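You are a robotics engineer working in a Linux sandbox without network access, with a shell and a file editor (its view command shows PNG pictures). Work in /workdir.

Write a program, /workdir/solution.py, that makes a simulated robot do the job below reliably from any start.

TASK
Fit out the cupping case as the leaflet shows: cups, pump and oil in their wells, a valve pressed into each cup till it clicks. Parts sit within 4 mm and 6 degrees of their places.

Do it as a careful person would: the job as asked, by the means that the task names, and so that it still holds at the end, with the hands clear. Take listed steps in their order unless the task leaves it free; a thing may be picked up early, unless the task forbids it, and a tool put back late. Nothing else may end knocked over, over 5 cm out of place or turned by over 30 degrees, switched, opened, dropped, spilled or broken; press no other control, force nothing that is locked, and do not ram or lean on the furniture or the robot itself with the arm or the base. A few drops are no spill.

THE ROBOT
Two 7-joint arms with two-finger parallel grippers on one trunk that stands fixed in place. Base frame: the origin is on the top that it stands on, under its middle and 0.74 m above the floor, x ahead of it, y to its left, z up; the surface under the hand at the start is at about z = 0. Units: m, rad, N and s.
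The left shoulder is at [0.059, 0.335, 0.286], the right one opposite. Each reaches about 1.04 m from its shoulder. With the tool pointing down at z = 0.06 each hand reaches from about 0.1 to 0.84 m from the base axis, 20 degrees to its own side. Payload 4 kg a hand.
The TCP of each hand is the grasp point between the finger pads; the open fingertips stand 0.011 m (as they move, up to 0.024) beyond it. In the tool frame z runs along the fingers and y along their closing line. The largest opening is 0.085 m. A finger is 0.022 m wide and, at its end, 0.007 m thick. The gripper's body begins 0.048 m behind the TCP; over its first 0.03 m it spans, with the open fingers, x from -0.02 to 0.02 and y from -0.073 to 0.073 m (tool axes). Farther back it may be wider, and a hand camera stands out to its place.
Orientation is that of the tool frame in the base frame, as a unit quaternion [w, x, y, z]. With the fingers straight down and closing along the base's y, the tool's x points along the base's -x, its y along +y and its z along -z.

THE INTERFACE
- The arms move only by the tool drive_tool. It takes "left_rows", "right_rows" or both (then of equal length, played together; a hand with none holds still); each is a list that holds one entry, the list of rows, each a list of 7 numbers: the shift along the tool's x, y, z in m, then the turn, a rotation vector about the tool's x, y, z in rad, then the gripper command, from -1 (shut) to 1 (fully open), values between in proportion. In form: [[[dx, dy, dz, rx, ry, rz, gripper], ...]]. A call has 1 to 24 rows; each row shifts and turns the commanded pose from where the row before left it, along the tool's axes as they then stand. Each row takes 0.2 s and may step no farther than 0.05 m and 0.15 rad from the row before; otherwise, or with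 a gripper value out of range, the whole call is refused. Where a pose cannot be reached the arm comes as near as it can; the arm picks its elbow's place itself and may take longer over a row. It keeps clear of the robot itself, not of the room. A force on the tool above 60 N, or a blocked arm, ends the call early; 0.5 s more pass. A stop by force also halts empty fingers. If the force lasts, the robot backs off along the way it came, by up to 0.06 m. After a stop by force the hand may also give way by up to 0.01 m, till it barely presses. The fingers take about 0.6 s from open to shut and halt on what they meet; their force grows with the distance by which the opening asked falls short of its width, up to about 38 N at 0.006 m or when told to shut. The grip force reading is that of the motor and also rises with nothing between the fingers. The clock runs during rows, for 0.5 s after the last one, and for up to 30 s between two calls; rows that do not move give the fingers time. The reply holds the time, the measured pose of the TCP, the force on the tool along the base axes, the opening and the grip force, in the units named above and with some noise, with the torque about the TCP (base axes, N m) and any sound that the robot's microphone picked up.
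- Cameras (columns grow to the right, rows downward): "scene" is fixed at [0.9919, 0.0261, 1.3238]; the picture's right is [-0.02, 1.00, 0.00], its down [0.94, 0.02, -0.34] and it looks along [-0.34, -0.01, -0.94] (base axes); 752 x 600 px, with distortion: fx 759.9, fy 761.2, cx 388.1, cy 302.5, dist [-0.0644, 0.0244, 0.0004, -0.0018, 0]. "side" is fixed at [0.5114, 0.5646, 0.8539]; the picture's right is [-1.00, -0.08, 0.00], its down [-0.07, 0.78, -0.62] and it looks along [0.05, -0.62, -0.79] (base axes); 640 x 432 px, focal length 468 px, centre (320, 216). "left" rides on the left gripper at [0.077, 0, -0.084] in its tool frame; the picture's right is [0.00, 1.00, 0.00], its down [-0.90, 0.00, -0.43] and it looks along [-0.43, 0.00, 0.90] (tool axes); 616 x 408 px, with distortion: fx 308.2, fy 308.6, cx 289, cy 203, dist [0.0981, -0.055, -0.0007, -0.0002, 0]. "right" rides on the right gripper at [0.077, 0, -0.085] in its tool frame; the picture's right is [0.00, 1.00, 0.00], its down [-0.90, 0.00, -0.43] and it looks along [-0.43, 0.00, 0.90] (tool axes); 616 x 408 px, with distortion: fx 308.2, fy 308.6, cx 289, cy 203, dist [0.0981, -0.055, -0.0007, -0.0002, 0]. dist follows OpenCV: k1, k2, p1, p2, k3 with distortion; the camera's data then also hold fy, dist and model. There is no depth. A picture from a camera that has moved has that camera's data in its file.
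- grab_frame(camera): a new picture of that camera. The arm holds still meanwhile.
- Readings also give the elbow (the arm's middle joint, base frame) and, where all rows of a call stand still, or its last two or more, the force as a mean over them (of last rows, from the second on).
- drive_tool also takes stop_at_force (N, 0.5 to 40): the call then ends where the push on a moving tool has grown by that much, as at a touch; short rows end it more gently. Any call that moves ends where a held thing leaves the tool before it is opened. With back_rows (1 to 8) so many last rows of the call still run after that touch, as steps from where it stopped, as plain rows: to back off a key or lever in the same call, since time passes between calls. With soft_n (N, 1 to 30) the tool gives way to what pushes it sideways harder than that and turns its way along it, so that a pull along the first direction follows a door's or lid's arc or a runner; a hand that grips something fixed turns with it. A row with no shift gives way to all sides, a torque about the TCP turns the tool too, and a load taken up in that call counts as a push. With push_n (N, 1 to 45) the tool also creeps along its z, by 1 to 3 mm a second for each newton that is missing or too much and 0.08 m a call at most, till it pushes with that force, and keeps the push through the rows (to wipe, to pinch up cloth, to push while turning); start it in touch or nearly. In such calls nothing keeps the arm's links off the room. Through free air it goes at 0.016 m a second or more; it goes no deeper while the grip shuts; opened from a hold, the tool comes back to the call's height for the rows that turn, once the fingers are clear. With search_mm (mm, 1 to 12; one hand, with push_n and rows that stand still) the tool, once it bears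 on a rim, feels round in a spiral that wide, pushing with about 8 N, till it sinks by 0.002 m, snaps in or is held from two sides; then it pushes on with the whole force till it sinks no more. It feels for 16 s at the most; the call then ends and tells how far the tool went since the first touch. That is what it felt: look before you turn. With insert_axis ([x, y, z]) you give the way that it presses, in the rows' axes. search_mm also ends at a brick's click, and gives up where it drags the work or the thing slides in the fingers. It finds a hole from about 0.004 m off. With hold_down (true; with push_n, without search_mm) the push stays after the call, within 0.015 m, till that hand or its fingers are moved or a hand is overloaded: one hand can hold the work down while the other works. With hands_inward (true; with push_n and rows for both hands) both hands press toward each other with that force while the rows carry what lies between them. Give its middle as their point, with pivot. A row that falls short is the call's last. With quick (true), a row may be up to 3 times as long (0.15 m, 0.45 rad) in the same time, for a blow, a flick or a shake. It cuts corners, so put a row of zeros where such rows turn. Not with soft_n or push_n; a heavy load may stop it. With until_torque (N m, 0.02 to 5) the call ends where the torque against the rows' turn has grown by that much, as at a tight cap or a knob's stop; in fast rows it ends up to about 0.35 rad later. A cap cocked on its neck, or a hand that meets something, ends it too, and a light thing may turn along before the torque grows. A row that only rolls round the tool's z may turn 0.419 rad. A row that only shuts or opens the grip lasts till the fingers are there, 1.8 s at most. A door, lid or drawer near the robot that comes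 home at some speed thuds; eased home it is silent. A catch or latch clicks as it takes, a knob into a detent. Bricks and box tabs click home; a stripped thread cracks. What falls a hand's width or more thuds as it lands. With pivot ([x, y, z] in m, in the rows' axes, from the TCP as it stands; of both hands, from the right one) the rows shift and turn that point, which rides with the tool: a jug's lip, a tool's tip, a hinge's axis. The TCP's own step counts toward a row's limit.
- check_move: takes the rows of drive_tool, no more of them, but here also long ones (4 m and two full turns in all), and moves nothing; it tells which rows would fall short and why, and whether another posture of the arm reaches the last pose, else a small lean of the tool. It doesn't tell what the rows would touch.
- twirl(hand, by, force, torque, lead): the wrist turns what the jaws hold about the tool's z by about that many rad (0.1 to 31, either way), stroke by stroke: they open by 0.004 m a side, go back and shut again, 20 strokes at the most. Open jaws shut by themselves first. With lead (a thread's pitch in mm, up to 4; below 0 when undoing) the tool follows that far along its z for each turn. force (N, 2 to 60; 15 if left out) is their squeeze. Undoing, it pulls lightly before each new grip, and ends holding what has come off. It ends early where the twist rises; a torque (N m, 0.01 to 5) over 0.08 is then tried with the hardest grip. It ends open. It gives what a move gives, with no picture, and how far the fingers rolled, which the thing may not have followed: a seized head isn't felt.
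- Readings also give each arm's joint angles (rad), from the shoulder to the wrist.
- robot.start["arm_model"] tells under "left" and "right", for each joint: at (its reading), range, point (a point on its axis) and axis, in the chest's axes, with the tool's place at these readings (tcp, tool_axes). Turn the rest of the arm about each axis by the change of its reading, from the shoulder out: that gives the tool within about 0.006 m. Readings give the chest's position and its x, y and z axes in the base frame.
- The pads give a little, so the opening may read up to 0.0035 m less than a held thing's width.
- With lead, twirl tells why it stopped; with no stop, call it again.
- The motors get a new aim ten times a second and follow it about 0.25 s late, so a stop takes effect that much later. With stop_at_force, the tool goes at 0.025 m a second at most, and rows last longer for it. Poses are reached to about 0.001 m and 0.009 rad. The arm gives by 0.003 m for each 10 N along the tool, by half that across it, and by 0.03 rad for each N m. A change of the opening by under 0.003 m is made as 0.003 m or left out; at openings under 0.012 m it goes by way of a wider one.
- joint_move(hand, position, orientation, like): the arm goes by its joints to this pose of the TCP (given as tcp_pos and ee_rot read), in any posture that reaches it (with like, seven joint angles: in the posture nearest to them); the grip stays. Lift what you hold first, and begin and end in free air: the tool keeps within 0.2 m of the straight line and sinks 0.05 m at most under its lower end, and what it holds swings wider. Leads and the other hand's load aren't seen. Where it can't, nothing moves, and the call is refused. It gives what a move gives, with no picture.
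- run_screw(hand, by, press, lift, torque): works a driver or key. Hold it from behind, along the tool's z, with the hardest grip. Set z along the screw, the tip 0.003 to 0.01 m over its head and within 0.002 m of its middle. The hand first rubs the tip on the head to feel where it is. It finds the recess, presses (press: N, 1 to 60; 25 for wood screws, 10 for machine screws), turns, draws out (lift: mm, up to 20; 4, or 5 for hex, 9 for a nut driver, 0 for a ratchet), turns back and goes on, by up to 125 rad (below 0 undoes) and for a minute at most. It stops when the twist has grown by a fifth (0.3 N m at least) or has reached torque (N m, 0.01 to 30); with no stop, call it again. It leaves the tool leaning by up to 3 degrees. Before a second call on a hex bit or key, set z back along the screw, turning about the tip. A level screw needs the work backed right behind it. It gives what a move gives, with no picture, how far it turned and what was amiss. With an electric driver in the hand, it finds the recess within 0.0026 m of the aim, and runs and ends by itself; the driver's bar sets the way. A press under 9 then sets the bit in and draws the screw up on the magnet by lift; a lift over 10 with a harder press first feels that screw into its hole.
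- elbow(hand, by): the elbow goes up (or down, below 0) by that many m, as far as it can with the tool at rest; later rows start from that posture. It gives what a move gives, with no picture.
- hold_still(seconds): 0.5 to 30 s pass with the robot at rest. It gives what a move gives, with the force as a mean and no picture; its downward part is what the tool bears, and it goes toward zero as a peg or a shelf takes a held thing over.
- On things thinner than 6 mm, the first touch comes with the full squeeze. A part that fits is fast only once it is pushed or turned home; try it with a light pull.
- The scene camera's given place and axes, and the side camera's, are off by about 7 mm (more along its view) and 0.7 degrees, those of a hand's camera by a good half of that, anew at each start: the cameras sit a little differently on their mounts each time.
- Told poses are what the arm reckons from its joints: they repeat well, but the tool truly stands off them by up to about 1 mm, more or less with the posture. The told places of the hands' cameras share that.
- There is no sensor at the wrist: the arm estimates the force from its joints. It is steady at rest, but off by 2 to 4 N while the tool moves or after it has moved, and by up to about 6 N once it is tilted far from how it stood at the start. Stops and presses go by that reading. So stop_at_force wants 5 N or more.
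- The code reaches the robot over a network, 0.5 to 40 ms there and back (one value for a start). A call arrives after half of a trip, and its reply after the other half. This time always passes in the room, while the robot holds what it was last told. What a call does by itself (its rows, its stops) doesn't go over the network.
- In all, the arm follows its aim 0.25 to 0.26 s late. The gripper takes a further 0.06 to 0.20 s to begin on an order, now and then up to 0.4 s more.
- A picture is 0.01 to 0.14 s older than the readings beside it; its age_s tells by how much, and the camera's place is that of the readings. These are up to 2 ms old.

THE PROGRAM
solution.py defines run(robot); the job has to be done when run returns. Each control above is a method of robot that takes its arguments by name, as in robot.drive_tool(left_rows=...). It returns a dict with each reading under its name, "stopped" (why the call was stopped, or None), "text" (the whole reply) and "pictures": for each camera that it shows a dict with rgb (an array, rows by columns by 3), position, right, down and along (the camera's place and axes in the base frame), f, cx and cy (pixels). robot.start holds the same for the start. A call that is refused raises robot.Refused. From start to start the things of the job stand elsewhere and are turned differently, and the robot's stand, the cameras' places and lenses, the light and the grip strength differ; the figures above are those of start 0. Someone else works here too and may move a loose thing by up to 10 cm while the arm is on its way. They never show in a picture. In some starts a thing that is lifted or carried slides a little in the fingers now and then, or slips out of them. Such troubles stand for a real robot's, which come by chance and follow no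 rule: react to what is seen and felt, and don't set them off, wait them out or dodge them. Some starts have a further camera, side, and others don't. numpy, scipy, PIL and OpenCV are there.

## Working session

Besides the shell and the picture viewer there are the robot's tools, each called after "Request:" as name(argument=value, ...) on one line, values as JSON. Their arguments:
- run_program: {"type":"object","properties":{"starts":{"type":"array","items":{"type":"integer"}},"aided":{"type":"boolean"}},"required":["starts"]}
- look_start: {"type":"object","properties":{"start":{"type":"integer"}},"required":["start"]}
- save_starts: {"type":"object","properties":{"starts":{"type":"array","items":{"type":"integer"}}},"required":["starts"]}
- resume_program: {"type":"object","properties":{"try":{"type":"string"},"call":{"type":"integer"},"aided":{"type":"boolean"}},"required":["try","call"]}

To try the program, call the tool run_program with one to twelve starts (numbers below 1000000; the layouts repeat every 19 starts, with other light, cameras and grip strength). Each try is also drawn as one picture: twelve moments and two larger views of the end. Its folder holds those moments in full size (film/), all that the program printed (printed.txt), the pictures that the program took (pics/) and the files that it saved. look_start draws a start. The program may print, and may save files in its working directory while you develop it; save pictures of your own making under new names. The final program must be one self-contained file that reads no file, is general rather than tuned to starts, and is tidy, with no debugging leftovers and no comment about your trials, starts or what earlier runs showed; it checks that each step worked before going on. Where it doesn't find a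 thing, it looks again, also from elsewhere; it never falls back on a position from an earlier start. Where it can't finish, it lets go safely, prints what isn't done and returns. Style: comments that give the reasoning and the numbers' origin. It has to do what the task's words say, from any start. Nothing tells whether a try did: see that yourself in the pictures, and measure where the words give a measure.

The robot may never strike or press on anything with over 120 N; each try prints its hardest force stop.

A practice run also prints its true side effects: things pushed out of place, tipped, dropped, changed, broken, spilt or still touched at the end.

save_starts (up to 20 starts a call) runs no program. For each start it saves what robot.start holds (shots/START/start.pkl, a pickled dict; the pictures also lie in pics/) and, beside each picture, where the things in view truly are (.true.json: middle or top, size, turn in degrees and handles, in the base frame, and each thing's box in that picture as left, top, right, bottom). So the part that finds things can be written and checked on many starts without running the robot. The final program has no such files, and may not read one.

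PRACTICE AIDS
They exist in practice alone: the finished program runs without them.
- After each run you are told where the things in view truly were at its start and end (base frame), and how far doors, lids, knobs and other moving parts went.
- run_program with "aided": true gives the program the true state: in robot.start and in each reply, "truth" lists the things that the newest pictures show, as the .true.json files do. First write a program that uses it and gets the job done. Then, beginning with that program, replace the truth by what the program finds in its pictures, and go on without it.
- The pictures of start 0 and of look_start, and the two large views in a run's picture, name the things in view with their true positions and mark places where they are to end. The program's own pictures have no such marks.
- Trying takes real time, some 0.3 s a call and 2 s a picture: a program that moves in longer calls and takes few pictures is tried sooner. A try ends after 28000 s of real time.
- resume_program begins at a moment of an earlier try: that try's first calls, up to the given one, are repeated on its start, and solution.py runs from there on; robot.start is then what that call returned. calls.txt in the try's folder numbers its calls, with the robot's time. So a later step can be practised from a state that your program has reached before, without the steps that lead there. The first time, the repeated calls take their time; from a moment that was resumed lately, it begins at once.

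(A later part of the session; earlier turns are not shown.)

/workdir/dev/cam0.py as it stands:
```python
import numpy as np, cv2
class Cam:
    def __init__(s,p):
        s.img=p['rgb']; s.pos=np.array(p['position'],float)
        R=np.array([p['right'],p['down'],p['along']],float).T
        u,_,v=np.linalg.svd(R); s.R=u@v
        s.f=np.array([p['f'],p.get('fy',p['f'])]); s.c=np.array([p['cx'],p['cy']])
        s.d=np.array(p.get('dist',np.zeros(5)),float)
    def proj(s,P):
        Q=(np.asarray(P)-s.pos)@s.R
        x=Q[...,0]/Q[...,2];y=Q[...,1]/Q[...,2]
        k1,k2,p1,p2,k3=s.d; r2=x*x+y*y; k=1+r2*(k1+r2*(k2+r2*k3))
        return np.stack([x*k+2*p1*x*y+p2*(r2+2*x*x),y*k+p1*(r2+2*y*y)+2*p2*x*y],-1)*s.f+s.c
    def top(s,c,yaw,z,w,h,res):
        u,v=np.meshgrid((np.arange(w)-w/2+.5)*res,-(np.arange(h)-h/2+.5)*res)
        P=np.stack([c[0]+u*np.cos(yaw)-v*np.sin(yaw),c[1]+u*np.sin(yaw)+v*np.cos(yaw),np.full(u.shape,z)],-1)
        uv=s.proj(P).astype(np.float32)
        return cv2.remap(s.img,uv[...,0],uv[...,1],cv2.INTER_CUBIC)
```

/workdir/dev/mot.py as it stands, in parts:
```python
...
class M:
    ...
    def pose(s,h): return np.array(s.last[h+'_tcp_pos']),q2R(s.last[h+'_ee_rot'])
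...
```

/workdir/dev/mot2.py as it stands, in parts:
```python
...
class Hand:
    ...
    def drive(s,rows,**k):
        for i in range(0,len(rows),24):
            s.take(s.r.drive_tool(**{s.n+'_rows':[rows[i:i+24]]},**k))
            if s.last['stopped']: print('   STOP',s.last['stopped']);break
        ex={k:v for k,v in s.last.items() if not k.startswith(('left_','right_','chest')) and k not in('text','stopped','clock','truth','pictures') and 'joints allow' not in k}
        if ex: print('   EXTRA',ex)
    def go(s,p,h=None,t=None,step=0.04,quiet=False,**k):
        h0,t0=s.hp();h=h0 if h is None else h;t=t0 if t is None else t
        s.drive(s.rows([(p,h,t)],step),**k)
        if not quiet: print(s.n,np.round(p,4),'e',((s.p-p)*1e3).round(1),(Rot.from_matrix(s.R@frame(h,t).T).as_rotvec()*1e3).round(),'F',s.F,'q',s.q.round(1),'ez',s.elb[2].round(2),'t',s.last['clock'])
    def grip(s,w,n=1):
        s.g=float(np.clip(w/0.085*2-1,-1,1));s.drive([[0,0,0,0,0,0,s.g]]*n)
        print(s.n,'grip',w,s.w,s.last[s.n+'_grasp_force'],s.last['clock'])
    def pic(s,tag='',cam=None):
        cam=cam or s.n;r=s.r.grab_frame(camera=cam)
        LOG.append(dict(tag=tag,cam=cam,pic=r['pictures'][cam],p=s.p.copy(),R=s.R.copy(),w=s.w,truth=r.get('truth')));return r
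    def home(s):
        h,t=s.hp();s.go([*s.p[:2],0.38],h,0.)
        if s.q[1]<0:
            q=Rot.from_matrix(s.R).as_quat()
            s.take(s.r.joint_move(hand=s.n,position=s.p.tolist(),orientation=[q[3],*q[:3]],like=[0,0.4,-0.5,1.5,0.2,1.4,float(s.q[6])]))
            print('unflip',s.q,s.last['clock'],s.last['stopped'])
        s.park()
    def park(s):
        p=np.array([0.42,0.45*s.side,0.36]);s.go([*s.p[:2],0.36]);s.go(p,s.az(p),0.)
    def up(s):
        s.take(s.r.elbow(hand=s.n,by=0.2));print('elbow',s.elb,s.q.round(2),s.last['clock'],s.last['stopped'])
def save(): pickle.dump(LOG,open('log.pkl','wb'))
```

Request:
run_program(starts=[2,9,0], aided=true)

```text
start 2: the program ran to its end; ended at 86 s after 64 calls; force stops 0; side effects: none; picture: runs/006_start2/film.png
truly, at the start (base frame, m): cupping case middle [0.473, -0.087, 0.011], turned 87.0 degrees; large vacuum cup middle [0.405, -0.37, 0.033], turned 61.0 degrees; large vacuum cup middle [0.574, -0.462, 0.033], turned 83.0 degrees; medium vacuum cup middle [0.415, -0.443, 0.033], turned 83.0 degrees; medium vacuum cup middle [0.504, -0.373, 0.033], turned 83.0 degrees; small vacuum cup middle [0.495, -0.452, 0.033], turned 83.0 degrees; small vacuum cup middle [0.584, -0.383, 0.033], turned 83.0 degrees; hand pump middle [0.414, 0.218, 0.017], turned -170.0 degrees; glide oil bottle middle [0.421, 0.166, 0.042], turned 81.0 degrees; cup valve middle [0.578, 0.161, 0.018], turned 100.0 degrees; cup valve middle [0.534, 0.154, 0.018], turned 100.0 degrees; cup valve middle [0.57, 0.21, 0.018], turned 100.0 degrees; cup valve middle [0.525, 0.203, 0.018], turned 100.0 degrees; cup valve middle [0.561, 0.26, 0.018], turned 100.0 degrees; cup valve middle [0.517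, 0.252, 0.018], turned 100.0 degrees; valve tray middle [0.471, 0.194, 0.007], turned 100.0 degrees
truly, at the end (base frame, m): cupping case middle [0.473, -0.087, 0.011], turned 87.0 degrees; large vacuum cup middle [0.405, -0.37, 0.033], turned 61.0 degrees; large vacuum cup middle [0.574, -0.462, 0.033], turned 83.0 degrees; medium vacuum cup middle [0.415, -0.443, 0.033], turned 83.0 degrees; medium vacuum cup middle [0.504, -0.373, 0.033], turned 83.0 degrees; small vacuum cup middle [0.495, -0.452, 0.033], turned 83.0 degrees; small vacuum cup middle [0.584, -0.383, 0.033], turned 83.0 degrees; hand pump middle [0.414, 0.218, 0.017], turned -170.0 degrees; glide oil bottle middle [0.421, 0.166, 0.042], turned 81.0 degrees; cup valve middle [0.578, 0.161, 0.018], turned 100.0 degrees; cup valve middle [0.534, 0.154, 0.018], turned 100.0 degrees; cup valve middle [0.57, 0.21, 0.018], turned 100.0 degrees; cup valve middle [0.525, 0.203, 0.018], turned 100.0 degrees; cup valve middle [0.561, 0.26, 0.018], turned 100.0 degrees; cup valve middle [0.517, 0.252, 0.018], turned 100.0 degrees; cup tray middle [0.5, -0.413, 0.006], turned 83.0 degrees
ight [ 0.523 -0.087  0.15 ] e [ 0.1 -0.4 -1. ] [-2.  3.  0.] F [-0.8  2.8  1. ] q [ 0.2  0.9 -0.5  1.1  0.2  1.5 -0.6] ez 0.55 t 45.2
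[0, 0, 0] [-0.1  0.   0. ]
[0, 0, 0] [0.  0.  0.1]
[1, 0, 0] [ 1.1 -0.3 -0.1]
[1, 0, 0] [ 0.8 -0.1 -0.3]
[0.5, 0, 0] [ 0.   0.1 -0.1]
[0, 0.5, 0] [1.3 1.1 0.2]
[0, 0.5, 0] [-0.1  0.  -0.1]
[0, 0.5, 0] [0.  1.  1.1]
[0, 0, 0.5] [ 0.  -0.2 -0.1]
[0, 0, 0.5] [0. 0. 0.]
[-3, 0, 0] [-3.5  0.3  0.3]
[0, 0, 0] [ 0.  -0.1  0.1]
   EXTRA {'right hand out of reach, approached as far as the arm can': 'row 6 (row 6: joint 6 at its end (1 is at the shoulder); short by 0.007 m and 0.0 rad)'}
right [ 0.5226 -0.0856  0.36  ] e [-0.2 -1.3 -6.3] [4. 0. 1.] F [ 0.   2.7 -0.4] q [ 0.3  0.8 -0.4  0.6  0.1  2.1 -0.6] ez 0.58 t 56.1
right [ 0.42 -0.45  0.36] e [ 0.2 -0.2 -0.4] [2. 2. 2.] F [0.9 4.9 0.7] q [-0.4  0.2 -0.1  1.5  0.   1.5 -0. ] ez 0.7 t 58.7
left [ 0.473 -0.087  0.36 ] e [ 2.5  0.9 -0.5] [ 2. -4.  8.] F [ 0.6 -0.5  1.7] q [ 0.8  0.7 -0.1  0.6  0.   1.8 -0.8] ez 0.6 t 62.8
left [ 0.473 -0.087  0.2  ] e [-0.6 -0.6 -0.8] [ 2.  4. -6.] F [-1.7  0.3  1.7] q [ 0.8  0.7 -0.1  1.1  0.   1.3 -0.8] ez 0.59 t 65.0
left [ 0.483 -0.087  0.16 ] e [-0.2 -0.4 -0.6] [-3.  2.  2.] F [-0.4 -0.8  2.2] q [ 0.6  0.8 -0.3  1.1  0.3  1.2  0.3] ez 0.57 t 67.3
left [ 0.483 -0.087  0.16 ] e [ 0.2  0.3 -0.5] [-1. -6.  1.] F [-0.1 -0.9  0.9] q [ 0.9  0.8  0.3  1.2 -0.2  1.2 -1.9] ez 0.58 t 71.5
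left [ 0.503 -0.087  0.1  ] e [-0.5 -0.1  0.2] [ 6.  4. -6.] F [-0.1 -0.1  1.9] q [ 0.7  0.9 -0.   1.1  0.   1.1 -0.8] ez 0.55 t 74.0
left [ 0.473 -0.087  0.1  ] e [0.5 0.  0.1] [-7. -6.  7.] F [0.6 0.  1. ] q [ 0.8  0.8  0.1  1.3 -0.1  1.  -1.2] ez 0.57 t 75.3
left [ 0.523 -0.087  0.25 ] e [ 0.7 -0.3 -1.3] [ 0.  2. -1.] F [-1.  -0.3  1.1] q [ 0.7  0.8 -0.1  0.8  0.1  1.5 -0.3] ez 0.57 t 77.6
left [ 0.473 -0.087  0.18 ] e [-0.1 -0.1  1.3] [6. 0. 1.] F [-1.1 -2.1  0.8] q [ 1.   0.6  0.1  1.5  0.3  0.9 -1.1] ez 0.63 t 79.2
left [ 0.523 -0.087  0.15 ] e [-0.2 -0.5 -0.3] [-3.  1. -4.] F [-0.5  0.   1.6] q [ 0.6  1.1 -0.1  0.5 -0.1  1.7 -0.7] ez 0.47 t 80.8
   EXTRA {'left hand out of reach, approached as far as the arm can': 'row 3 (row 3: joint 6 at its end (1 is at the shoulder); short by 0.021 m and 0.0 rad)'}
left [ 0.5228 -0.0875  0.36  ] e [  -1.4    0.6 -127.1] [-4. -2.  2.] F [-0.2 -0.1  1.8] q [ 0.6  1.2 -0.2  0.2  0.   2.  -0.7] ez 0.45 t 82.2
left [0.42 0.45 0.36] e [0.3 0.1 0.4] [-4.  1. -2.] F [ 0.2 -1.8 -0.1] q [-0.3  0.2 -0.   1.5  0.   1.5  0. ] ez 0.7 t 86.1

start 9: the program ran to its end; ended at 87 s after 64 calls; force stops 0; side effects: none; picture: runs/006_start9/film.png
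truly, at the start (base frame, m): cupping case middle [0.39, 0.086, 0.011], turned 138.0 degrees; large vacuum cup middle [0.51, -0.131, 0.033], turned 127.0 degrees; large vacuum cup middle [0.686, -0.099, 0.033], turned 127.0 degrees; medium vacuum cup middle [0.558, -0.195, 0.033], turned 127.0 degrees; medium vacuum cup middle [0.574, -0.083, 0.033], turned 127.0 degrees; small vacuum cup middle [0.622, -0.147, 0.033], turned 127.0 degrees; small vacuum cup middle [0.638, -0.035, 0.033], turned 127.0 degrees; hand pump middle [0.121, 0.229, 0.017], turned -135.0 degrees; glide oil bottle middle [0.204, 0.181, 0.042], turned 163.0 degrees; cup valve middle [0.287, 0.277, 0.018], turned 135.0 degrees; cup valve middle [0.256, 0.245, 0.018], turned 135.0 degrees; cup valve middle [0.252, 0.312, 0.018], turned 135.0 degrees; cup valve middle [0.22, 0.281, 0.018], turned 135.0 degrees; cup valve middle [0.217, 0.348, 0.018], turned 135.0 degrees; cup valve middle [0.185, 0.316, 0.018], turned 135.0 degrees; leaflet middle [0.243, -0.203, 0.133], turned 149.0 degrees
truly, at the end (base frame, m): cupping case middle [0.39, 0.086, 0.011], turned 138.0 degrees; large vacuum cup middle [0.51, -0.131, 0.033], turned 127.0 degrees; large vacuum cup middle [0.686, -0.099, 0.033], turned 127.0 degrees; medium vacuum cup middle [0.558, -0.195, 0.033], turned 127.0 degrees; medium vacuum cup middle [0.574, -0.083, 0.033], turned 127.0 degrees; small vacuum cup middle [0.622, -0.147, 0.033], turned 127.0 degrees; small vacuum cup middle [0.638, -0.035, 0.033], turned 127.0 degrees; hand pump middle [0.121, 0.229, 0.017], turned -135.0 degrees; glide oil bottle middle [0.204, 0.181, 0.042], turned 163.0 degrees; cup valve middle [0.287, 0.277, 0.018], turned 135.0 degrees; cup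 valve middle [0.256, 0.245, 0.018], turned 135.0 degrees; cup valve middle [0.252, 0.312, 0.018], turned 135.0 degrees; cup valve middle [0.22, 0.281, 0.018], turned 135.0 degrees; cup valve middle [0.217, 0.348, 0.018], turned 135.0 degrees; cup valve middle [0.185, 0.316, 0.018], turned 135.0 degrees; leaflet middle [0.243, -0.203, 0.133], turned 149.0 degrees
7 -0.2  1.   0.1  1.4 -0.5] ez 0.61 t 45.0
right [0.39  0.086 0.18 ] e [ 0.6  0.3 -0.5] [ 0. -3. -2.] F [ 0.1 -1.2  0.2] q [ 0.6  0.5 -0.3  1.8  0.2  0.6 -0. ] ez 0.66 t 46.6
right [0.4158 0.1289 0.15  ] e [-0.3  0.1  0.5] [1. 1. 2.] F [-0.9 -0.4  1.1] q [ 0.9  1.  -0.2  0.7  0.2  1.7  0. ] ez 0.5 t 48.3
[0, 0, 0] [ 0.2  0.  -0.4]
[0, 0, 0] [0.  0.  0.1]
[1, 0, 0] [ 1.1 -0.7  0.1]
[1, 0, 0] [ 1.2  0.4 -0.1]
[0.5, 0, 0] [-0.1  0.  -0.3]
[0, 0.5, 0] [0.  0.  0.1]
[0, 0.5, 0] [0. 0. 0.]
[0, 0.5, 0] [-0.6  1.5  0.3]
[0, 0, 0.5] [ 0.1 -0.1 -0.2]
[0, 0, 0.5] [0.2 0.  1.1]
[-3, 0, 0] [-2.5  0.4 -0.2]
[0, 0, 0] [ 0.2 -0.2  0.1]
   EXTRA {'right hand out of reach, approached as far as the arm can': 'row 4 (row 4: joint 6 at its end (1 is at the shoulder); short by 0.024 m and 0.0 rad)'}
right [0.4153 0.1303 0.36  ] e [ -1.7  -1.6 -93.4] [ 4. -2. -1.] F [-0.2 -0.4 -1.2] q [ 0.9  1.   0.   0.4 -0.   2.1  0.1] ez 0.5 t 58.4
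right [ 0.42 -0.45  0.36] e [ 1.4 -0.3  0. ] [ 3. -5.  4.] F [-0.4  0.2  0.4] q [ 0.1  0.2  0.5  1.5 -0.1  1.5  0.1] ez 0.7 t 62.0
left [0.39  0.086 0.36 ] e [ 0.3  1.5 -1.1] [ 2. -3. -3.] F [ 0.8 -1.1  0.7] q [ 0.2  0.3 -0.7  1.4  0.2  1.5 -1.8] ez 0.69 t 65.3
left [0.39  0.086 0.2  ] e [-1.  -0.9 -0.1] [-0.  4.  6.] F [1.1 0.3 0. ] q [ 0.2  0.4 -0.6  1.8  0.3  1.  -1.9] ez 0.67 t 66.8
left [0.3952 0.0946 0.16  ] e [0.9 0.1 0.4] [ 2.  2. -0.] F [ 0.8 -0.9  1.3] q [ 0.   0.6 -0.9  1.8  0.5  1.  -1. ] ez 0.64 t 69.1
left [0.3952 0.0946 0.16  ] e [-0.2  0.1  0.7] [-1. -6. -6.] F [ 1.2 -0.3 -0.3] q [ 0.5  0.4 -0.2  1.9  0.1  0.9 -2.9] ez 0.67 t 73.2
left [0.4055 0.1117 0.1   ] e [-0.9 -0.6  0.3] [-6.  6.  1.] F [ 2.8 -1.1  1.4] q [ 0.2  0.6 -0.5  1.9  0.4  0.7 -1.9] ez 0.64 t 76.2
left [0.39  0.086 0.1  ] e [ 0.4 -0.6  0.1] [ 6. -6. -1.] F [ 0.5  0.  -0.5] q [ 0.4  0.5 -0.3  1.9  0.3  0.7 -2.4] ez 0.65 t 77.6
left [0.4158 0.1289 0.25  ] e [-1.   0.7  0. ] [-2. -1.  0.] F [ 1.4 -0.7  0.2] q [ 0.   0.4 -0.7  1.7  0.3  1.2 -1.3] ez 0.68 t 79.7
left [0.39  0.086 0.18 ] e [ 1.1  0.4 -0.4] [6. 1. 7.] F [ 1.3  1.1 -0.4] q [ 0.7  0.5 -0.2  1.8  0.5  1.1 -2.2] ez 0.66 t 81.2
left [0.4158 0.1289 0.15  ] e [-0.4 -1.4  0.9] [-3.  2. -5.] F [ 0.2 -2.   0.5] q [-0.   0.5 -0.4  1.8 -0.1  0.9 -1.3] ez 0.65 t 82.7
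left [0.4154 0.1275 0.36  ] e [-0.3  1.2 -0.1] [0. 1. 1.] F [-0.4 -1.8  0.2] q [-0.   0.3 -0.5  1.4 -0.2  1.5 -1.4] ez 0.69 t 84.6
left [0.42 0.45 0.36] e [-0.1  1.3 -1.4] [-4.  1.  0.] F [ 1.3 -0.5 -0.5] q [-0.6  0.2 -0.3  1.5  0.   1.5 -0. ] ez 0.7 t 86.9

start 0: the program ran to its end; ended at 77 s after 63 calls; force stops 0; side effects: none; picture: runs/006_start0/film.png
truly, at the start (base frame, m): cupping case middle [0.476, -0.026, 0.011], turned -31.0 degrees; large vacuum cup middle [0.519, -0.366, 0.029], turned -137.0 degrees; large vacuum cup middle [0.791, -0.216, 0.033], turned 125.0 degrees; medium vacuum cup middle [0.661, -0.308, 0.033], turned 125.0 degrees; medium vacuum cup middle [0.68, -0.196, 0.033], turned 125.0 degrees; small vacuum cup middle [0.726, -0.262, 0.033], turned 125.0 degrees; small vacuum cup middle [0.745, -0.15, 0.033], turned 125.0 degrees; hand pump middle [0.208, 0.15, 0.017], turned -135.0 degrees; glide oil bottle middle [0.245, 0.119, 0.042], turned 17.0 degrees; cup valve middle [0.375, 0.198, 0.018], turned 135.0 degrees; cup valve middle [0.343, 0.166, 0.018], turned 135.0 degrees; cup valve middle [0.339, 0.233, 0.018], turned 135.0 degrees; cup valve middle [0.308, 0.202, 0.018], turned 135.0 degrees; cup valve middle [0.304, 0.269, 0.018], turned 135.0 degrees; cup valve middle [0.272, 0.237, 0.018], turned 135.0 degrees; leaflet middle [0.241, -0.203, 0.133], turned 135.0 degrees
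truly, at the end (base frame, m): cupping case middle [0.476, -0.026, 0.011], turned -31.0 degrees; large vacuum cup middle [0.519, -0.366, 0.029], turned -137.0 degrees; large vacuum cup middle [0.791, -0.216, 0.033], turned 125.0 degrees; medium vacuum cup middle [0.661, -0.308, 0.033], turned 125.0 degrees; medium vacuum cup middle [0.68, -0.196, 0.033], turned 125.0 degrees; small vacuum cup middle [0.726, -0.262, 0.033], turned 125.0 degrees; small vacuum cup middle [0.745, -0.15, 0.033], turned 125.0 degrees; hand pump middle [0.208, 0.15, 0.017], turned -135.0 degrees; glide oil bottle middle [0.245, 0.119, 0.042], turned 17.0 degrees; cup valve middle [0.375, 0.198, 0.018], turned 135.0 degrees; cup valve middle [0.343, 0.166, 0.018], turned 135.0 degrees; cup valve middle [0.339, 0.233, 0.018], turned 135.0 degrees; cup valve middle [0.308, 0.202, 0.018], turned 135.0 degrees; cup valve middle [0.304, 0.269, 0.018], turned 135.0 degrees; cup valve middle [0.272, 0.237, 0.018], turned 135.0 degrees; leaflet middle [0.241, -0.203, 0.133], turned 135.0 degrees
1 t 33.9
right [ 0.476 -0.026  0.18 ] e [-0.2 -0.9  0.3] [-3. -6. -3.] F [-0.6  0.4 -1. ] q [ 0.1  0.5 -0.6  1.8  0.5  0.6 -0.2] ez 0.66 t 35.4
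right [0.5114 0.0094 0.15  ] e [-0.1  1.1 -0.2] [-1.  6.  7.] F [-0.3  0.7  0.8] q [ 0.6  1.  -0.2  0.8  0.2  1.7  0. ] ez 0.51 t 37.1
[0, 0, 0] [ 0.5 -0.5 -0.4]
[0, 0, 0] [0.1 0.1 0.2]
[1, 0, 0] [ 1.   0.  -0.1]
[1, 0, 0] [1.2 0.  0.1]
[0.5, 0, 0] [-0.2  0.  -0.2]
[0, 0.5, 0] [-0.1  1.  -0.1]
[0, 0.5, 0] [ 0.  -0.1 -0.3]
[0, 0.5, 0] [0.  1.  0.4]
[0, 0, 0.5] [ 0.1 -0.1 -0.2]
[0, 0, 0.5] [-0.2  0.1  1. ]
[-3, 0, 0] [-1.9  0.  -0.1]
[0, 0, 0] [-0.4 -0.2  0.1]
   EXTRA {'right hand out of reach, approached as far as the arm can': 'row 5 (row 5: joint 6 at its end (1 is at the shoulder); short by 0.021 m and 0.035 rad)'}
right [0.5114 0.0118 0.36  ] e [ -0.8  -1.4 -55.9] [ 22. -31.  -1.] F [-0.5  0.4 -0.2] q [ 0.7  0.9  0.3  0.4 -0.2  2.1  0.2] ez 0.53 t 48.2
right [ 0.42 -0.45  0.36] e [-1.3 -0.6 -1.4] [10.  2. -4.] F [0.6 0.2 0.3] q [ 0.2  0.2  0.7  1.5 -0.1  1.5  0.2] ez 0.7 t 51.3
left [ 0.476 -0.026  0.36 ] e [ 1.1 -1.  -1.2] [ 4. -0.  0.] F [ 0.4  0.1 -2.2] q [ 0.6  0.6 -0.3  0.9  0.2  1.7 -1.6] ez 0.63 t 54.3
left [ 0.476 -0.026  0.2  ] e [0.4 0.7 0.9] [-2. -1.  0.] F [-0.6  0.1 -0.3] q [ 0.6  0.7 -0.3  1.3  0.2  1.2 -1.6] ez 0.62 t 55.6
left [ 0.4831 -0.0189  0.16  ] e [-0.1 -0.4  0.6] [0. 0. 4.] F [-0.2  0.5  0.8] q [ 0.4  0.8 -0.5  1.3  0.4  1.2 -0.6] ez 0.59 t 57.9
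left [ 0.4831 -0.0189  0.16  ] e [-0.7 -0.8  0. ] [-4.  1.  1.] F [ 0.5  0.4 -0.7] q [ 0.7  0.7  0.1  1.4 -0.1  1.1 -2.6] ez 0.61 t 62.0
left [ 0.4972 -0.0048  0.1   ] e [0.3 0.7 0.4] [ 1.  3. -1.] F [0.  0.8 1.5] q [ 0.5  0.8 -0.2  1.4  0.2  1.  -1.6] ez 0.58 t 64.5
left [ 0.476 -0.026  0.1  ] e [ 0.5 -0.2  0. ] [ 1. -2. -3.] F [ 1.4  1.2 -0.5] q [ 0.6  0.8 -0.1  1.4  0.1  1.  -2.1] ez 0.59 t 65.8
left [0.5114 0.0094 0.25  ] e [-1.2  0.3 -0.2] [-2. -2.  2.] F [ 0.4 -0.4 -2. ] q [ 0.4  0.7 -0.4  1.2  0.2  1.4 -1.1] ez 0.62 t 67.9
left [ 0.476 -0.026  0.18 ] e [-0.1 -0.1 -0.5] [ 6.  0. -3.] F [1.1 0.  0.9] q [ 0.8  0.7 -0.1  1.3  0.4  1.2 -1.9] ez 0.61 t 69.6
left [0.5114 0.0094 0.15  ] e [ 0.4 -0.2 -0.2] [-2.  1.  2.] F [-0.6 -1.  -1.1] q [ 0.3  0.8 -0.4  1.2 -0.   1.2 -1.3] ez 0.58 t 71.2
left [0.5118 0.0092 0.36  ] e [-0.1  1.1 -0.3] [-0. -5.  2.] F [-0.9  0.3 -0.7] q [ 0.3  0.7 -0.4  0.8 -0.   1.8 -1.4] ez 0.61 t 73.0
left [0.42 0.45 0.36] e [ 1.8 -1.6  0.1] [-3.  4.  0.] F [-0.6  0.2 -0.1] q [-0.6  0.2 -0.3  1.5  0.1  1.5 -0. ] ez 0.7 t 76.6
```

```bash
cd /workdir; ls -d runs/*; d=$(ls -d runs/*start9 | tail -1); cat $d/printed.txt | tr -s ' ' | cut -c1-220; grep -h -A1 -E 'unflip|leaflet' runs/006*/printed.txt | cut -c1-250
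```

```text
runs/003_start3
runs/004_start0
runs/005_start2
runs/006_start0
runs/006_start2
runs/006_start9
left [0.4463 0.3099 0.38 ] e [ 0.1 -0.1 0.3] [ 2. -0. 0.] F [ 1.3 -0.3 0. ] q [ 2.3 -0.7 1.3 1.5 0.7 1.8 2.3] ez 0.6 t 1.3
unflip [-0.742 0.351 -1.154 1.407 0.326 1.585 2.759] 9.5 None
left [0.4468 0.3091 0.36 ] e [-0.9 1.1 -0.6] [-4. 6. -0.] F [ 1.2 -0.9 0.5] q [-0.8 0.4 -1.2 1.5 0.3 1.5 2.8] ez 0.68 t 10.2
left [0.42 0.45 0.36] e [ 0.5 -0.8 0. ] [-3. -5. 0.] F [ 0.1 -0.8 0.9] q [-0.6 0.2 -0.4 1.5 0.1 1.5 -0.1] ez 0.7 t 16.5
right [ 0.4517 -0.0864 0.38 ] e [-0.7 -0.1 0.2] [0. 0. 2.] F [ 0.5 -0.1 -1.2] q [ 0.3 0.4 -0.5 1.2 0.2 1.6 2.4] ez 0.67 t 17.7
right [ 0.451 -0.0865 0.36 ] e [ 0.5 0.2 -0.4] [ 0. 2. -2.] F [0. 0.7 0.1] q [ 0.2 0.4 -0.5 1.2 0.2 1.6 2.4] ez 0.67 t 18.4
right [ 0.42 -0.45 0.36] e [ 0.5 -0.2 -1.1] [ 4. -3. -0.] F [-0.7 0.5 -0.7] q [-0.2 0.2 0.2 1.5 -0. 1.5 0.1] ez 0.7 t 24.6
elbow [0.1151 0.378 0.7 ] [-0.64 0.18 -0.39 1.5 0.06 1.47 -0.05] 25.4 None
elbow [ 0.1251 -0.3461 0.701 ] [-0.16 0.16 0.21 1.52 -0.04 1.46 0.06] 26.2 None
leaflet [{'name': 'leaflet', 'centre': [0.243, -0.203, 0.133], 'size': [0.42, 0.193, 0.265], 'yaw': 149.0, 'tilt': 0, 'foot_top_z': [0.0, 0.265]}]
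right [0.39 0.086 0.36 ] e [ 2.9 -0.3 0.4] [-4. 2. -3.] F [-0.7 0.4 -0.3] q [ 0.7 0.6 -0.4 0.9 0.2 1.7 0. ] ez 0.64 t 30.3
right [0.39 0.086 0.2 ] e [-0.4 1.1 0. ] [ 4. 0. -3.] F [-0.4 -1.2 -0.5] q [ 0.7 0.6 -0.3 1.3 0.2 1.2 -0. ] ez 0.63 t 32.6
right [0.3952 0.0946 0.16 ] e [-0.4 -0.9 0.6] [-4. -4. 2.] F [-0.4 -0.7 -0.5] q [ 0.9 0.7 -0. 1.4 0. 1.1 -1.1] ez 0.62 t 34.9
right [0.3952 0.0946 0.16 ] e [ 0. -0.6 -0.1] [4. 0. 1.] F [ 0.3 -0.8 -0.9] q [ 0.6 0.8 -0.6 1.4 0.5 1.2 1. ] ez 0.59 t 39.0
right [0.4055 0.1117 0.1 ] e [ 0.4 0.6 -0.5] [ 1. -2. -6.] F [ 0.1 -0.2 0.5] q [ 0.8 0.8 -0.3 1.4 0.2 1. -0.1] ez 0.58 t 41.3
right [0.39 0.086 0.1 ] e [-0.4 0.3 0.6] [-3. 0. 7.] F [-1. 0. -0.6] q [ 0.7 0.8 -0.4 1.5 0.4 1. 0.4] ez 0.59 t 42.8
right [0.4158 0.1289 0.25 ] e [ 0.4 -0.6 -0.1] [ 0. 6. -3.] F [-0.2 -0.7 -0.9] q [ 0.8 0.7 -0.2 1. 0.1 1.4 -0.5] ez 0.61 t 45.0
right [0.39 0.086 0.18 ] e [ 0.6 0.3 -0.5] [ 0. -3. -2.] F [ 0.1 -1.2 0.2] q [ 0.6 0.5 -0.3 1.8 0.2 0.6 -0. ] ez 0.66 t 46.6
right [0.4158 0.1289 0.15 ] e [-0.3 0.1 0.5] [1. 1. 2.] F [-0.9 -0.4 1.1] q [ 0.9 1. -0.2 0.7 0.2 1.7 0. ] ez 0.5 t 48.3
[0, 0, 0] [ 0.2 0. -0.4]
[0, 0, 0] [0. 0. 0.1]
[1, 0, 0] [ 1.1 -0.7 0.1]
[1, 0, 0] [ 1.2 0.4 -0.1]
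[0.5, 0, 0] [-0.1 0. -0.3]
[0, 0.5, 0] [0. 0. 0.1]
[0, 0.5, 0] [0. 0. 0.]
[0, 0.5, 0] [-0.6 1.5 0.3]
[0, 0, 0.5] [ 0.1 -0.1 -0.2]
[0, 0, 0.5] [0.2 0. 1.1]
[-3, 0, 0] [-2.5 0.4 -0.2]
[0, 0, 0] [ 0.2 -0.2 0.1]
 EXTRA {'right hand out of reach, approached as far as the arm can': 'row 4 (row 4: joint 6 at its end (1 is at the shoulder); short by 0.024 m and 0.0 rad)'}
right [0.4153 0.1303 0.36 ] e [ -1.7 -1.6 -93.4] [ 4. -2. -1.] F [-0.2 -0.4 -1.2] q [ 0.9 1. 0. 0.4 -0. 2.1 0.1] ez 0.5 t 58.4
right [ 0.42 -0.45 0.36] e [ 1.4 -0.3 0. ] [ 3. -5. 4.] F [-0.4 0.2 0.4] q [ 0.1 0.2 0.5 1.5 -0.1 1.5 0.1] ez 0.7 t 62.0
left [0.39 0.086 0.36 ] e [ 0.3 1.5 -1.1] [ 2. -3. -3.] F [ 0.8 -1.1 0.7] q [ 0.2 0.3 -0.7 1.4 0.2 1.5 -1.8] ez 0.69 t 65.3
left [0.39 0.086 0.2 ] e [-1. -0.9 -0.1] [-0. 4. 6.] F [1.1 0.3 0. ] q [ 0.2 0.4 -0.6 1.8 0.3 1. -1.9] ez 0.67 t 66.8
left [0.3952 0.0946 0.16 ] e [0.9 0.1 0.4] [ 2. 2. -0.] F [ 0.8 -0.9 1.3] q [ 0. 0.6 -0.9 1.8 0.5 1. -1. ] ez 0.64 t 69.1
left [0.3952 0.0946 0.16 ] e [-0.2 0.1 0.7] [-1. -6. -6.] F [ 1.2 -0.3 -0.3] q [ 0.5 0.4 -0.2 1.9 0.1 0.9 -2.9] ez 0.67 t 73.2
left [0.4055 0.1117 0.1 ] e [-0.9 -0.6 0.3] [-6. 6. 1.] F [ 2.8 -1.1 1.4] q [ 0.2 0.6 -0.5 1.9 0.4 0.7 -1.9] ez 0.64 t 76.2
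left [0.39 0.086 0.1 ] e [ 0.4 -0.6 0.1] [ 6. -6. -1.] F [ 0.5 0. -0.5] q [ 0.4 0.5 -0.3 1.9 0.3 0.7 -2.4] ez 0.65 t 77.6
left [0.4158 0.1289 0.25 ] e [-1. 0.7 0. ] [-2. -1. 0.] F [ 1.4 -0.7 0.2] q [ 0. 0.4 -0.7 1.7 0.3 1.2 -1.3] ez 0.68 t 79.7
left [0.39 0.086 0.18 ] e [ 1.1 0.4 -0.4] [6. 1. 7.] F [ 1.3 1.1 -0.4] q [ 0.7 0.5 -0.2 1.8 0.5 1.1 -2.2] ez 0.66 t 81.2
left [0.4158 0.1289 0.15 ] e [-0.4 -1.4 0.9] [-3. 2. -5.] F [ 0.2 -2. 0.5] q [-0. 0.5 -0.4 1.8 -0.1 0.9 -1.3] ez 0.65 t 82.7
left [0.4154 0.1275 0.36 ] e [-0.3 1.2 -0.1] [0. 1. 1.] F [-0.4 -1.8 0.2] q [-0. 0.3 -0.5 1.4 -0.2 1.5 -1.4] ez 0.69 t 84.6
left [0.42 0.45 0.36] e [-0.1 1.3 -1.4] [-4. 1. 0.] F [ 1.3 -0.5 -0.5] q [-0.6 0.2 -0.3 1.5 0. 1.5 -0. ] ez 0.7 t 86.9
leaflet [{'name': 'leaflet', 'centre': [0.241, -0.203, 0.133], 'size': [0.42, 0.193, 0.265], 'yaw': 135.0, 'tilt': 0, 'foot_top_z': [0.0, 0.265]}]
right [ 0.476 -0.026  0.36 ] e [ 0.5  0.3 -0.2] [-2.  6.  0.] F [-1.1  0.3  0.6] q [ 0.3  0.6 -0.6  1.   0.3  1.7 -0.1] ez 0.64 t 20.4
--
unflip [-0.658  0.168 -0.749  1.487  0.113  1.525  3.058] 16.9 None
right [ 0.4217 -0.3412  0.36  ] e [-0.1 -0.1 -0.4] [-0.  2. -0.] F [0.6 1.8 1.1] q [-0.7  0.2 -0.7  1.5  0.1  1.5  3.1] ez 0.7 t 17.7
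--
leaflet []
right [ 0.473 -0.087  0.36 ] e [ 1.1  0.  -0.6] [-4.  2. -6.] F [ 1.2  1.1 -0.7] q [ 0.2  0.5 -0.5  1.2  0.2  1.6 -0.7] ez 0.67 t 28.4
--
unflip [-0.742  0.351 -1.154  1.407  0.326  1.585  2.759] 9.5 None
left [0.4468 0.3091 0.36  ] e [-0.9  1.1 -0.6] [-4.  6. -0.] F [ 1.2 -0.9  0.5] q [-0.8  0.4 -1.2  1.5  0.3  1.5  2.8] ez 0.68 t 10.2
--
leaflet [{'name': 'leaflet', 'centre': [0.243, -0.203, 0.133], 'size': [0.42, 0.193, 0.265], 'yaw': 149.0, 'tilt': 0, 'foot_top_z': [0.0, 0.265]}]
right [0.39  0.086 0.36 ] e [ 2.9 -0.3  0.4] [-4.  2. -3.] F [-0.7  0.4 -0.3] q [ 0.7  0.6 -0.4  0.9  0.2  1.7  0. ] ez 0.64 t 30.3
```

```bash
cd /workdir
cat > dev/casefit.py <<'E'
import sys; sys.path.insert(0,'/workdir/dev')
import numpy as np, cv2, pickle, glob
from scipy.spatial.transform import Rotation as Rot
from scipy.optimize import least_squares
from cam0 import Cam
import copy
def rz(a): c,s=np.cos(a),np.sin(a); return np.array([[c,-s,0],[s,c,0],[0,0,1]])
def corrected(e,m):
    c=Cam(e['pic']); R=e['R']
    c.pos=c.pos+R@m[:3]; c.R=Rot.from_rotvec(R@m[3:]).as_matrix()@c.R
    return c
G0=np.array([-.092,.063,.027, -.092,-.012,.027, -.014,.063,.0225, -.014,-.012,.0225, .058,.063,.018, .058,-.012,.018, .114,.025,.016, -.022,-.078,.0767,.0142, .022,.005])
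def pts(G,camloc):
    # returns 3D pts (case frame), outward normals, kind (0 far rim,1 near rim,2 floor), wall height seen
    zt,zb=G[-2:];P=[];N=[];I=[]
    for i in range(7):
        a=np.linspace(0,2*np.pi,48,endpoint=False);n=np.c_[np.cos(a),np.sin(a)]
        P.append(G[3*i:3*i+2]+G[3*i+2]*n);N.append(n);I+= [i]*48
    cx,cy,a,b=G[21:25]
    for n,m,k in (((0,1),(1,0),30),((0,-1),(1,0),30),((1,0),(0,1),6),((-1,0),(0,1),6)):
        t=np.linspace(-.8,.8,k)[:,None];P.append([cx,cy]+(np.array(n)+t*np.array(m))*[a,b]);N.append(np.tile(n,(k,1)));I+=[7]*k
    P=np.vstack(P);N=np.vstack(N).astype(float)
    return np.vstack([np.c_[P,np.full(len(P),zt)],np.c_[P,np.full(len(P),zb)]]),np.vstack([N,N]),np.array(I+I)
def samp(img,uv): 
    uv=uv.astype(np.float32);return cv2.remap(img,uv[...,0],uv[...,1],cv2.INTER_CUBIC,borderMode=cv2.BORDER_REPLICATE)
def measure(c,G,pose,rng):
    P,N,I=pts(G,None);n=len(P)//2
    Rw=rz(pose[2]);W=P@Rw.T+[pose[0],pose[1],0];Nw=np.c_[N,np.zeros(len(N))]@Rw.T
    Tw=np.cross([0,0,1],Nw)
    u=c.proj(W);t=c.proj(W+1e-4*Tw)-u;t/=np.linalg.norm(t,axis=1)[:,None];nn=np.c_[t[:,1],-t[:,0]]
    nn*=np.sign(((c.proj(W+1e-4*Nw)-u)*nn).sum(1))[:,None]
    wall=((u[:n]-u[n:])*nn[:n]).sum(1); wall=np.r_[wall,wall]
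    kind=np.r_[np.where(wall[:n]>0,0,1),np.full(n,2)]
    ok=np.where(kind==1,wall<-1.0,wall>3)
    H,Wd=c.img.shape[:2];ok&=(u[:,0]>8)&(u[:,0]<Wd-8)&(u[:,1]>8)&(u[:,1]<H-8)
    ok&=~((u[:,1]>245)&((u[:,0]<185)|(u[:,0]>380)))
    s=np.arange(-rng-1,rng+1.01,0.25)
    f=c.img.astype(np.float32)
    prof=sum(samp(f,u[:,None]+s[None,:,None]*nn[:,None]+k*t[:,None]) for k in(-1,0,1))/3
    g=prof[:,6:]-prof[:,:-6];sc=s[3:-3]
    lum=g.mean(2)
    sco=np.where((kind==0)[:,None],lum,np.where((kind==2)[:,None],-lum,np.linalg.norm(g,axis=2)/1.7))
    j=np.clip(sco.argmax(1),1,len(sc)-2);r=np.arange(len(j))
    a,b,d=sco[r,j-1],sco[r,j],sco[r,j+1];off=sc[j]+0.25*np.clip(0.5*(a-d)/np.minimum(a-2*b+d,-1e-6),-1,1)
    ok&=(b>6)&(np.abs(off)<rng)
    return ok,u+off[:,None]*nn,nn,kind,b,I
if __name__=='__main__':
    sets=[]
    for d in sorted(glob.glob('runs/006*')):
        L=pickle.load(open(d+'/log.pkl','rb'));case=[t for t in L[0]['truth'] if 'case' in t['name']][0]
        for h in('left','right'):
            sets.append(dict(v=[e for e in L if e['cam']==h and e['tag']=='case'],x=np.r_[np.zeros(6),case['centre'][:2],np.radians(case['yaw'])],name=d+h))
    G=G0.copy();bias=np.zeros(3)
    for it,rng in enumerate((12,9,6,4,2.5,2,2,2,2)):
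        for S in sets:
            S['m']=[measure(corrected(e,S['x'][:6]),G,S['x'][6:],rng) for e in S['v']]
        def res(S,x,G,bias):
            P=pts(G,None)[0]@rz(x[8]).T+[x[6],x[7],0]
            return np.concatenate([((corrected(e,x[:6]).proj(P[m[0]])-m[1][m[0]])*m[2][m[0]]).sum(1)+bias[m[3][m[0]]] for e,m in zip(S['v'],S['m'])])
        if it<4:
            for S in sets:
                S['x']=least_squares(lambda x:np.r_[res(S,x,G,bias),x[:3]/.004,x[3:6]/.01],S['x'],loss='cauchy',f_scale=rng/6,x_scale=1e-3).x
        else:
            def full(z):
                G=z[:27];b=z[27:30];out=[res(S,z[30+9*i:39+9*i],G,b) for i,S in enumerate(sets)]
                # gauge: first-column positions and top height
                return np.concatenate(out+[[(G[0]+.092)*1e5,(G[1]-.063)*1e5,(G[13]-.063)*1e5,(G[25]-.022)*1e5]])
            z=least_squares(full,np.r_[G,bias,np.concatenate([S['x'] for S in sets])],loss='cauchy',f_scale=.3,x_scale=1e-3,max_nfev=6).x
            G=z[:27];bias=z[27:30]
            for i,S in enumerate(sets):S['x']=z[30+9*i:39+9*i]
    np.set_printoptions(suppress=True,linewidth=150)
    print((G[:21].reshape(7,3)*1e3).round(2),(G[21:]*1e3).round(2),bias)
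    for S in sets:
        r=res(S,S['x'],G,bias);print(S['name'],(S['x'][:8]*1e3).round(1),np.degrees(S['x'][8]).round(2),np.median(abs(r)).round(2),len(r))
        out=[]
        for e,m in zip(S['v'],S['m']):
            S1=dict(v=[e],m=[m]);o=least_squares(lambda p:res(S1,np.r_[S['x'][:6],p],G,bias),S['x'][6:],loss='cauchy',f_scale=.3,x_scale=1e-3)
            out.append((*((o.x-S['x'][6:])[:2]*1e3).round(2),np.median(abs(o.fun)).round(2)))
        print('   ',np.array(out).tolist())
E
time python3 dev/casefit.py
```

```text
[[-90.07  60.16  27.43]
 [-90.12 -13.93  27.4 ]
 [-11.68  58.16  23.68]
 [-12.08 -13.96  22.86]
 [ 60.    60.03  18.39]
 [ 60.   -13.95  18.41]
 [116.04  23.    16.39]] [-24.14 -80.07  79.9   14.42  20.7    7.95] [-0.65495341  0.00717811  0.59486685]
runs/006_start0left [  3.7   3.3  -0.2  -5.4  -7.6   1.7 476.2 -18.7] -31.34 0.25 3350
    [[0.14, -0.01, 0.24], [0.12, -0.07, 0.33], [0.07, 0.09, 0.2], [0.1, -0.11, 0.23], [-0.03, -0.02, 0.19], [0.36, -0.1, 0.29], [-0.01, 0.41, 0.27], [-0.18, 0.09, 0.15]]
runs/006_start0right [ -1.8   2.2   1.2  -6.3  -6.3  -3.  476.  -19.1] -31.31 0.27 3324
    [[-0.37, -0.18, 0.21], [0.33, 0.05, 0.3], [0.28, 0.21, 0.19], [-0.1, -0.05, 0.17], [-0.07, -0.06, 0.23], [0.29, -0.15, 0.25], [-0.06, -0.0, 0.22], [0.33, -0.05, 0.13]]
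runs/006_start2left [ -1.9  -1.7   3.1   2.6  -2.6 -15.7 468.  -90.3] 87.45 0.31 3126
    [[-0.05, 0.3, 0.25], [0.09, -0.19, 0.22], [0.13, 0.09, 0.24], [0.05, -0.04, 0.2], [-0.15, -0.08, 0.2], [0.1, -0.2, 0.29], [0.22, -0.06, 0.33], [0.22, 0.41, 0.17]]
runs/006_start2right [  1.6   0.8  -1.1  -0.8   1.3   4.5 466.8 -90.4] 87.07 0.27 3123
    [[0.14, -0.05, 0.22], [0.11, -0.12, 0.16], [0.09, -0.12, 0.24], [-0.19, 0.05, 0.18], [0.16, 0.19, 0.29], [0.12, -0.08, 0.24], [0.08, -0.02, 0.34], [-0.1, 0.18, 0.14]]
runs/006_start9left [  3.2  -1.4  -0.5  -1.7  -0.8  -7.3 388.5  78.9] 138.66 0.33 3168
    [[-0.01, -0.24, 0.3], [-0.07, -0.11, 0.27], [0.2, 0.11, 0.32], [0.17, 0.08, 0.16], [-0.08, 0.01, 0.29], [0.47, 0.25, 0.31], [-0.12, -0.2, 0.32], [-0.25, 0.37, 0.23]]
runs/006_start9right [  6.1   0.8  -6.3  -2.1  -2.4   0.1 389.6  78.2] 138.61 0.28 3127
    [[0.05, 0.1, 0.28], [-0.01, 0.08, 0.23], [0.1, 0.08, 0.31], [0.25, -0.2, 0.21], [-0.15, -0.18, 0.22], [-0.11, -0.17, 0.3], [0.04, 0.15, 0.36], [0.01, 0.04, 0.19]]
real	0m12.089s
user	0m15.666s
sys	0m0.355s
```

```bash
cd /workdir; python3 - <<'E'
import re
s=open('dev/casefit.py').read()
s=re.sub(r"G0=np.array\(.*\)","G0=np.array([-.094,.0665,.0274, -.094,-.0075,.0274, -.016,.0665,.0229, -.016,-.0075,.0229, .056,.0665,.0184, .056,-.0075,.0184, .112,.0295,.0164, -.025,-.0735,.0764,.0144, .022,.006])",s)
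s=s.replace("[[(G[0]+.092)*1e5,(G[1]-.063)*1e5,(G[13]-.063)*1e5,(G[25]-.022)*1e5]]","[[(G[0]+.094)*3e3,(G[1]-.0665)*3e3,(G[13]-.0665)*3e3,(G[25]-.022)*3e3]]")
s=s.replace("(12,9,6,4,2.5,2,2,2,2)","(10,7,5,4,4,3,2.5,2,2,2)").replace("max_nfev=6","max_nfev=10")
open('dev/casefit.py','w').write(s)
E
time python3 dev/casefit.py
```

```text
[[-94.    66.49  27.18]
 [-94.02  -7.58  27.2 ]
 [-15.93  66.5   22.68]
 [-15.98  -7.59  22.71]
 [ 56.12  66.51  18.2 ]
 [ 56.13  -7.59  18.24]
 [112.16  29.45  16.2 ]] [-24.94 -73.74  76.72  14.25  20.41   9.05] [-0.23189963  0.18980045 -0.18255821]
runs/006_start0left [  3.9   3.3  -0.2  -5.3  -8.4   1.9 476.2 -26.2] -31.39 0.15 3394
    [[0.05, -0.05, 0.09], [0.05, -0.07, 0.13], [0.05, 0.03, 0.1], [0.1, -0.1, 0.16], [-0.01, -0.01, 0.13], [0.13, -0.09, 0.08], [-0.09, 0.4, 0.09], [-0.24, 0.08, 0.1]]
runs/006_start0right [ -1.6   2.2   1.2  -5.7  -6.9  -5.2 476.1 -26.7] -31.19 0.18 3354
    [[-0.54, -0.07, 0.09], [0.21, 0.07, 0.16], [0.16, 0.17, 0.08], [-0.07, -0.05, 0.11], [-0.09, -0.0, 0.15], [0.17, -0.11, 0.12], [-0.11, -0.03, 0.09], [0.2, -0.01, 0.09]]
runs/006_start2left [ -1.7  -1.5   3.2   1.7  -3.3 -11.1 474.5 -86.6] 87.18 0.16 3161
    [[-0.14, 0.11, 0.08], [-0.03, -0.18, 0.12], [0.15, -0.04, 0.09], [0.02, 0.01, 0.12], [-0.15, -0.15, 0.18], [-0.11, -0.04, 0.11], [0.1, 0.11, 0.1], [0.14, 0.2, 0.09]]
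runs/006_start2right [  1.8   1.   -0.9  -0.7   0.4   6.1 473.4 -86.8] 86.94 0.17 3179
    [[0.06, -0.11, 0.11], [0.01, -0.18, 0.1], [0.04, -0.17, 0.1], [-0.19, 0.03, 0.13], [0.21, 0.19, 0.15], [-0.06, 0.01, 0.14], [0.12, 0.06, 0.14], [-0.14, 0.11, 0.1]]
runs/006_start9left [  3.3  -1.2  -0.4  -2.2  -1.2  -2.4 389.7  86.3] 138.36 0.19 3244
    [[0.1, -0.43, 0.13], [-0.09, -0.15, 0.1], [0.17, -0.05, 0.1], [0.08, 0.08, 0.1], [-0.04, -0.05, 0.17], [0.26, 0.23, 0.11], [-0.4, -0.09, 0.11], [-0.23, 0.19, 0.15]]
runs/006_start9right [  6.5   1.   -6.1  -1.9  -3.4   2.1 390.9  85.6] 138.45 0.13 3173
    [[0.08, 0.08, 0.08], [0.02, 0.03, 0.09], [0.01, 0.03, 0.09], [0.25, -0.15, 0.13], [-0.14, -0.08, 0.13], [-0.22, -0.13, 0.08], [-0.01, 0.31, 0.14], [0.02, -0.0, 0.1]]
real	0m23.099s
user	0m29.727s
sys	0m0.484s
```

```bash
cd /workdir; cat dev/mot2.py > solution.py; cat >> solution.py <<'E'
import sys
def things(H,key): return [t for t in H.last['truth'] if key in t['name']]
def show(H,key,p):
    t=min(things(H,key),key=lambda t:np.hypot(*(np.array(t['centre'][:2])-p[:2])));print('   TRUE',t['name'],t['centre'],t['tilt'],t['foot_top_z'])
def run(robot):
    sys.stdout=open('out.txt','w')
    L,R=Hand(robot,'left'),Hand(robot,'right')
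    L.home();R.home()
    T=L.pic('survey','scene')['truth']
    cx,cy,a=0.4737,-0.0867,np.radians(87.05)
    W=lambda x,y:np.array([cx+x*np.cos(a)-y*np.sin(a),cy+x*np.sin(a)+y*np.cos(a)])
    for H in (R,L):
        H.go([cx,cy,0.3],0,0.,quiet=True)
        for dh,z in ((0,0.2),(-1.2,0.16),(1.2,0.16),(0,0.10)):
            H.go([cx+.02,cy,z],dh,0.,quiet=True);H.pic('case')
        if H is R: H.park()
    # side views of valves, bottle, pump
    L.go([0.44,0.19,0.2],0,0.);L.pic('things');L.go([0.46,0.19,0.12],0,0.);L.pic('things')
    L.go([0.50,0.19,0.11],0.3,-0.6);L.pic('things');L.go([0.578,0.161,0.06],0.3,-0.5);L.pic('things');L.go([0.578,0.161,0.06],0.3,0);L.pic('things')
    L.park()
    R.go([0.5,-0.4,0.2],0,0);R.pic('things')
    R.go([0.584,-0.383,0.10],0.3,-0.5);R.pic('things');R.go([0.574,-0.44,0.10],-0.8,-0.5);R.pic('things');R.go([0.504,-0.373,0.10],1.2,-0.6);R.pic('things')
    for c,w,wd in (((0.405,-0.37),(-.094,.0665),.052),((0.584,-0.383),(.056,-.0075),.034),((0.504,-0.373),(-.016,-.0075),.043)):
        R.go([*c,0.12],0,0);R.grip(wd+0.02);R.pic('hover');R.go([*c,0.043],0,0);R.pic('around')
        R.grip(wd-0.003,3);R.pic('grasped')
        R.go([*c,0.12],0,0);R.pic('held')
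        w=W(*w);R.go([*w,0.12],0,0);R.go([*w,0.068],0,0);R.pic('over');show(R,'vacuum',w)
        R.go([*w,0.04],0,0,step=0.005,stop_at_force=6);R.pic('down');show(R,'vacuum',w)
        if R.p[2]>0.052:
            R.drive([[0,0,0,0,0,0,R.g]]*3,push_n=10,search_mm=4);print(R.last['text'][-400:],R.p)
        R.grip(wd+0.016);R.go([*w,0.12],0,0);R.pic('placed');show(R,'vacuum',w)
    R.park()
    v=(0.578,0.161);L.go([*v,0.2],0,0);L.grip(0.035);L.go([*v,0.08],0,0);L.pic('vhover');L.go([*v,0.040],0,0);L.pic('varound')
    L.grip(0.009,3);L.pic('vgrasped');L.go([*v,0.045],0,0);L.go([*v,0.13],0,0);L.pic('vheld');show(L,'cup valve',np.array(v))
    w=W(-.016,-.0075);L.go([*w,0.13],0,0);L.pic('vover');L.go([*w,0.108],0,0);L.pic('vover');show(L,'cup valve',w)
    for k in range(14):
        L.go([*w,L.p[2]-0.002],0,0,step=0.002,stop_at_force=20)
        if k%4==3: L.pic('vdown');show(L,'cup valve',w)
        if L.F[2]>25: break
    L.grip(0.03);L.go([*w,0.12],0,0);L.pic('vdone');show(L,'cup valve',w);show(L,'vacuum',w)
    save();sys.stdout.flush()
E
```

```text
(no output)
```

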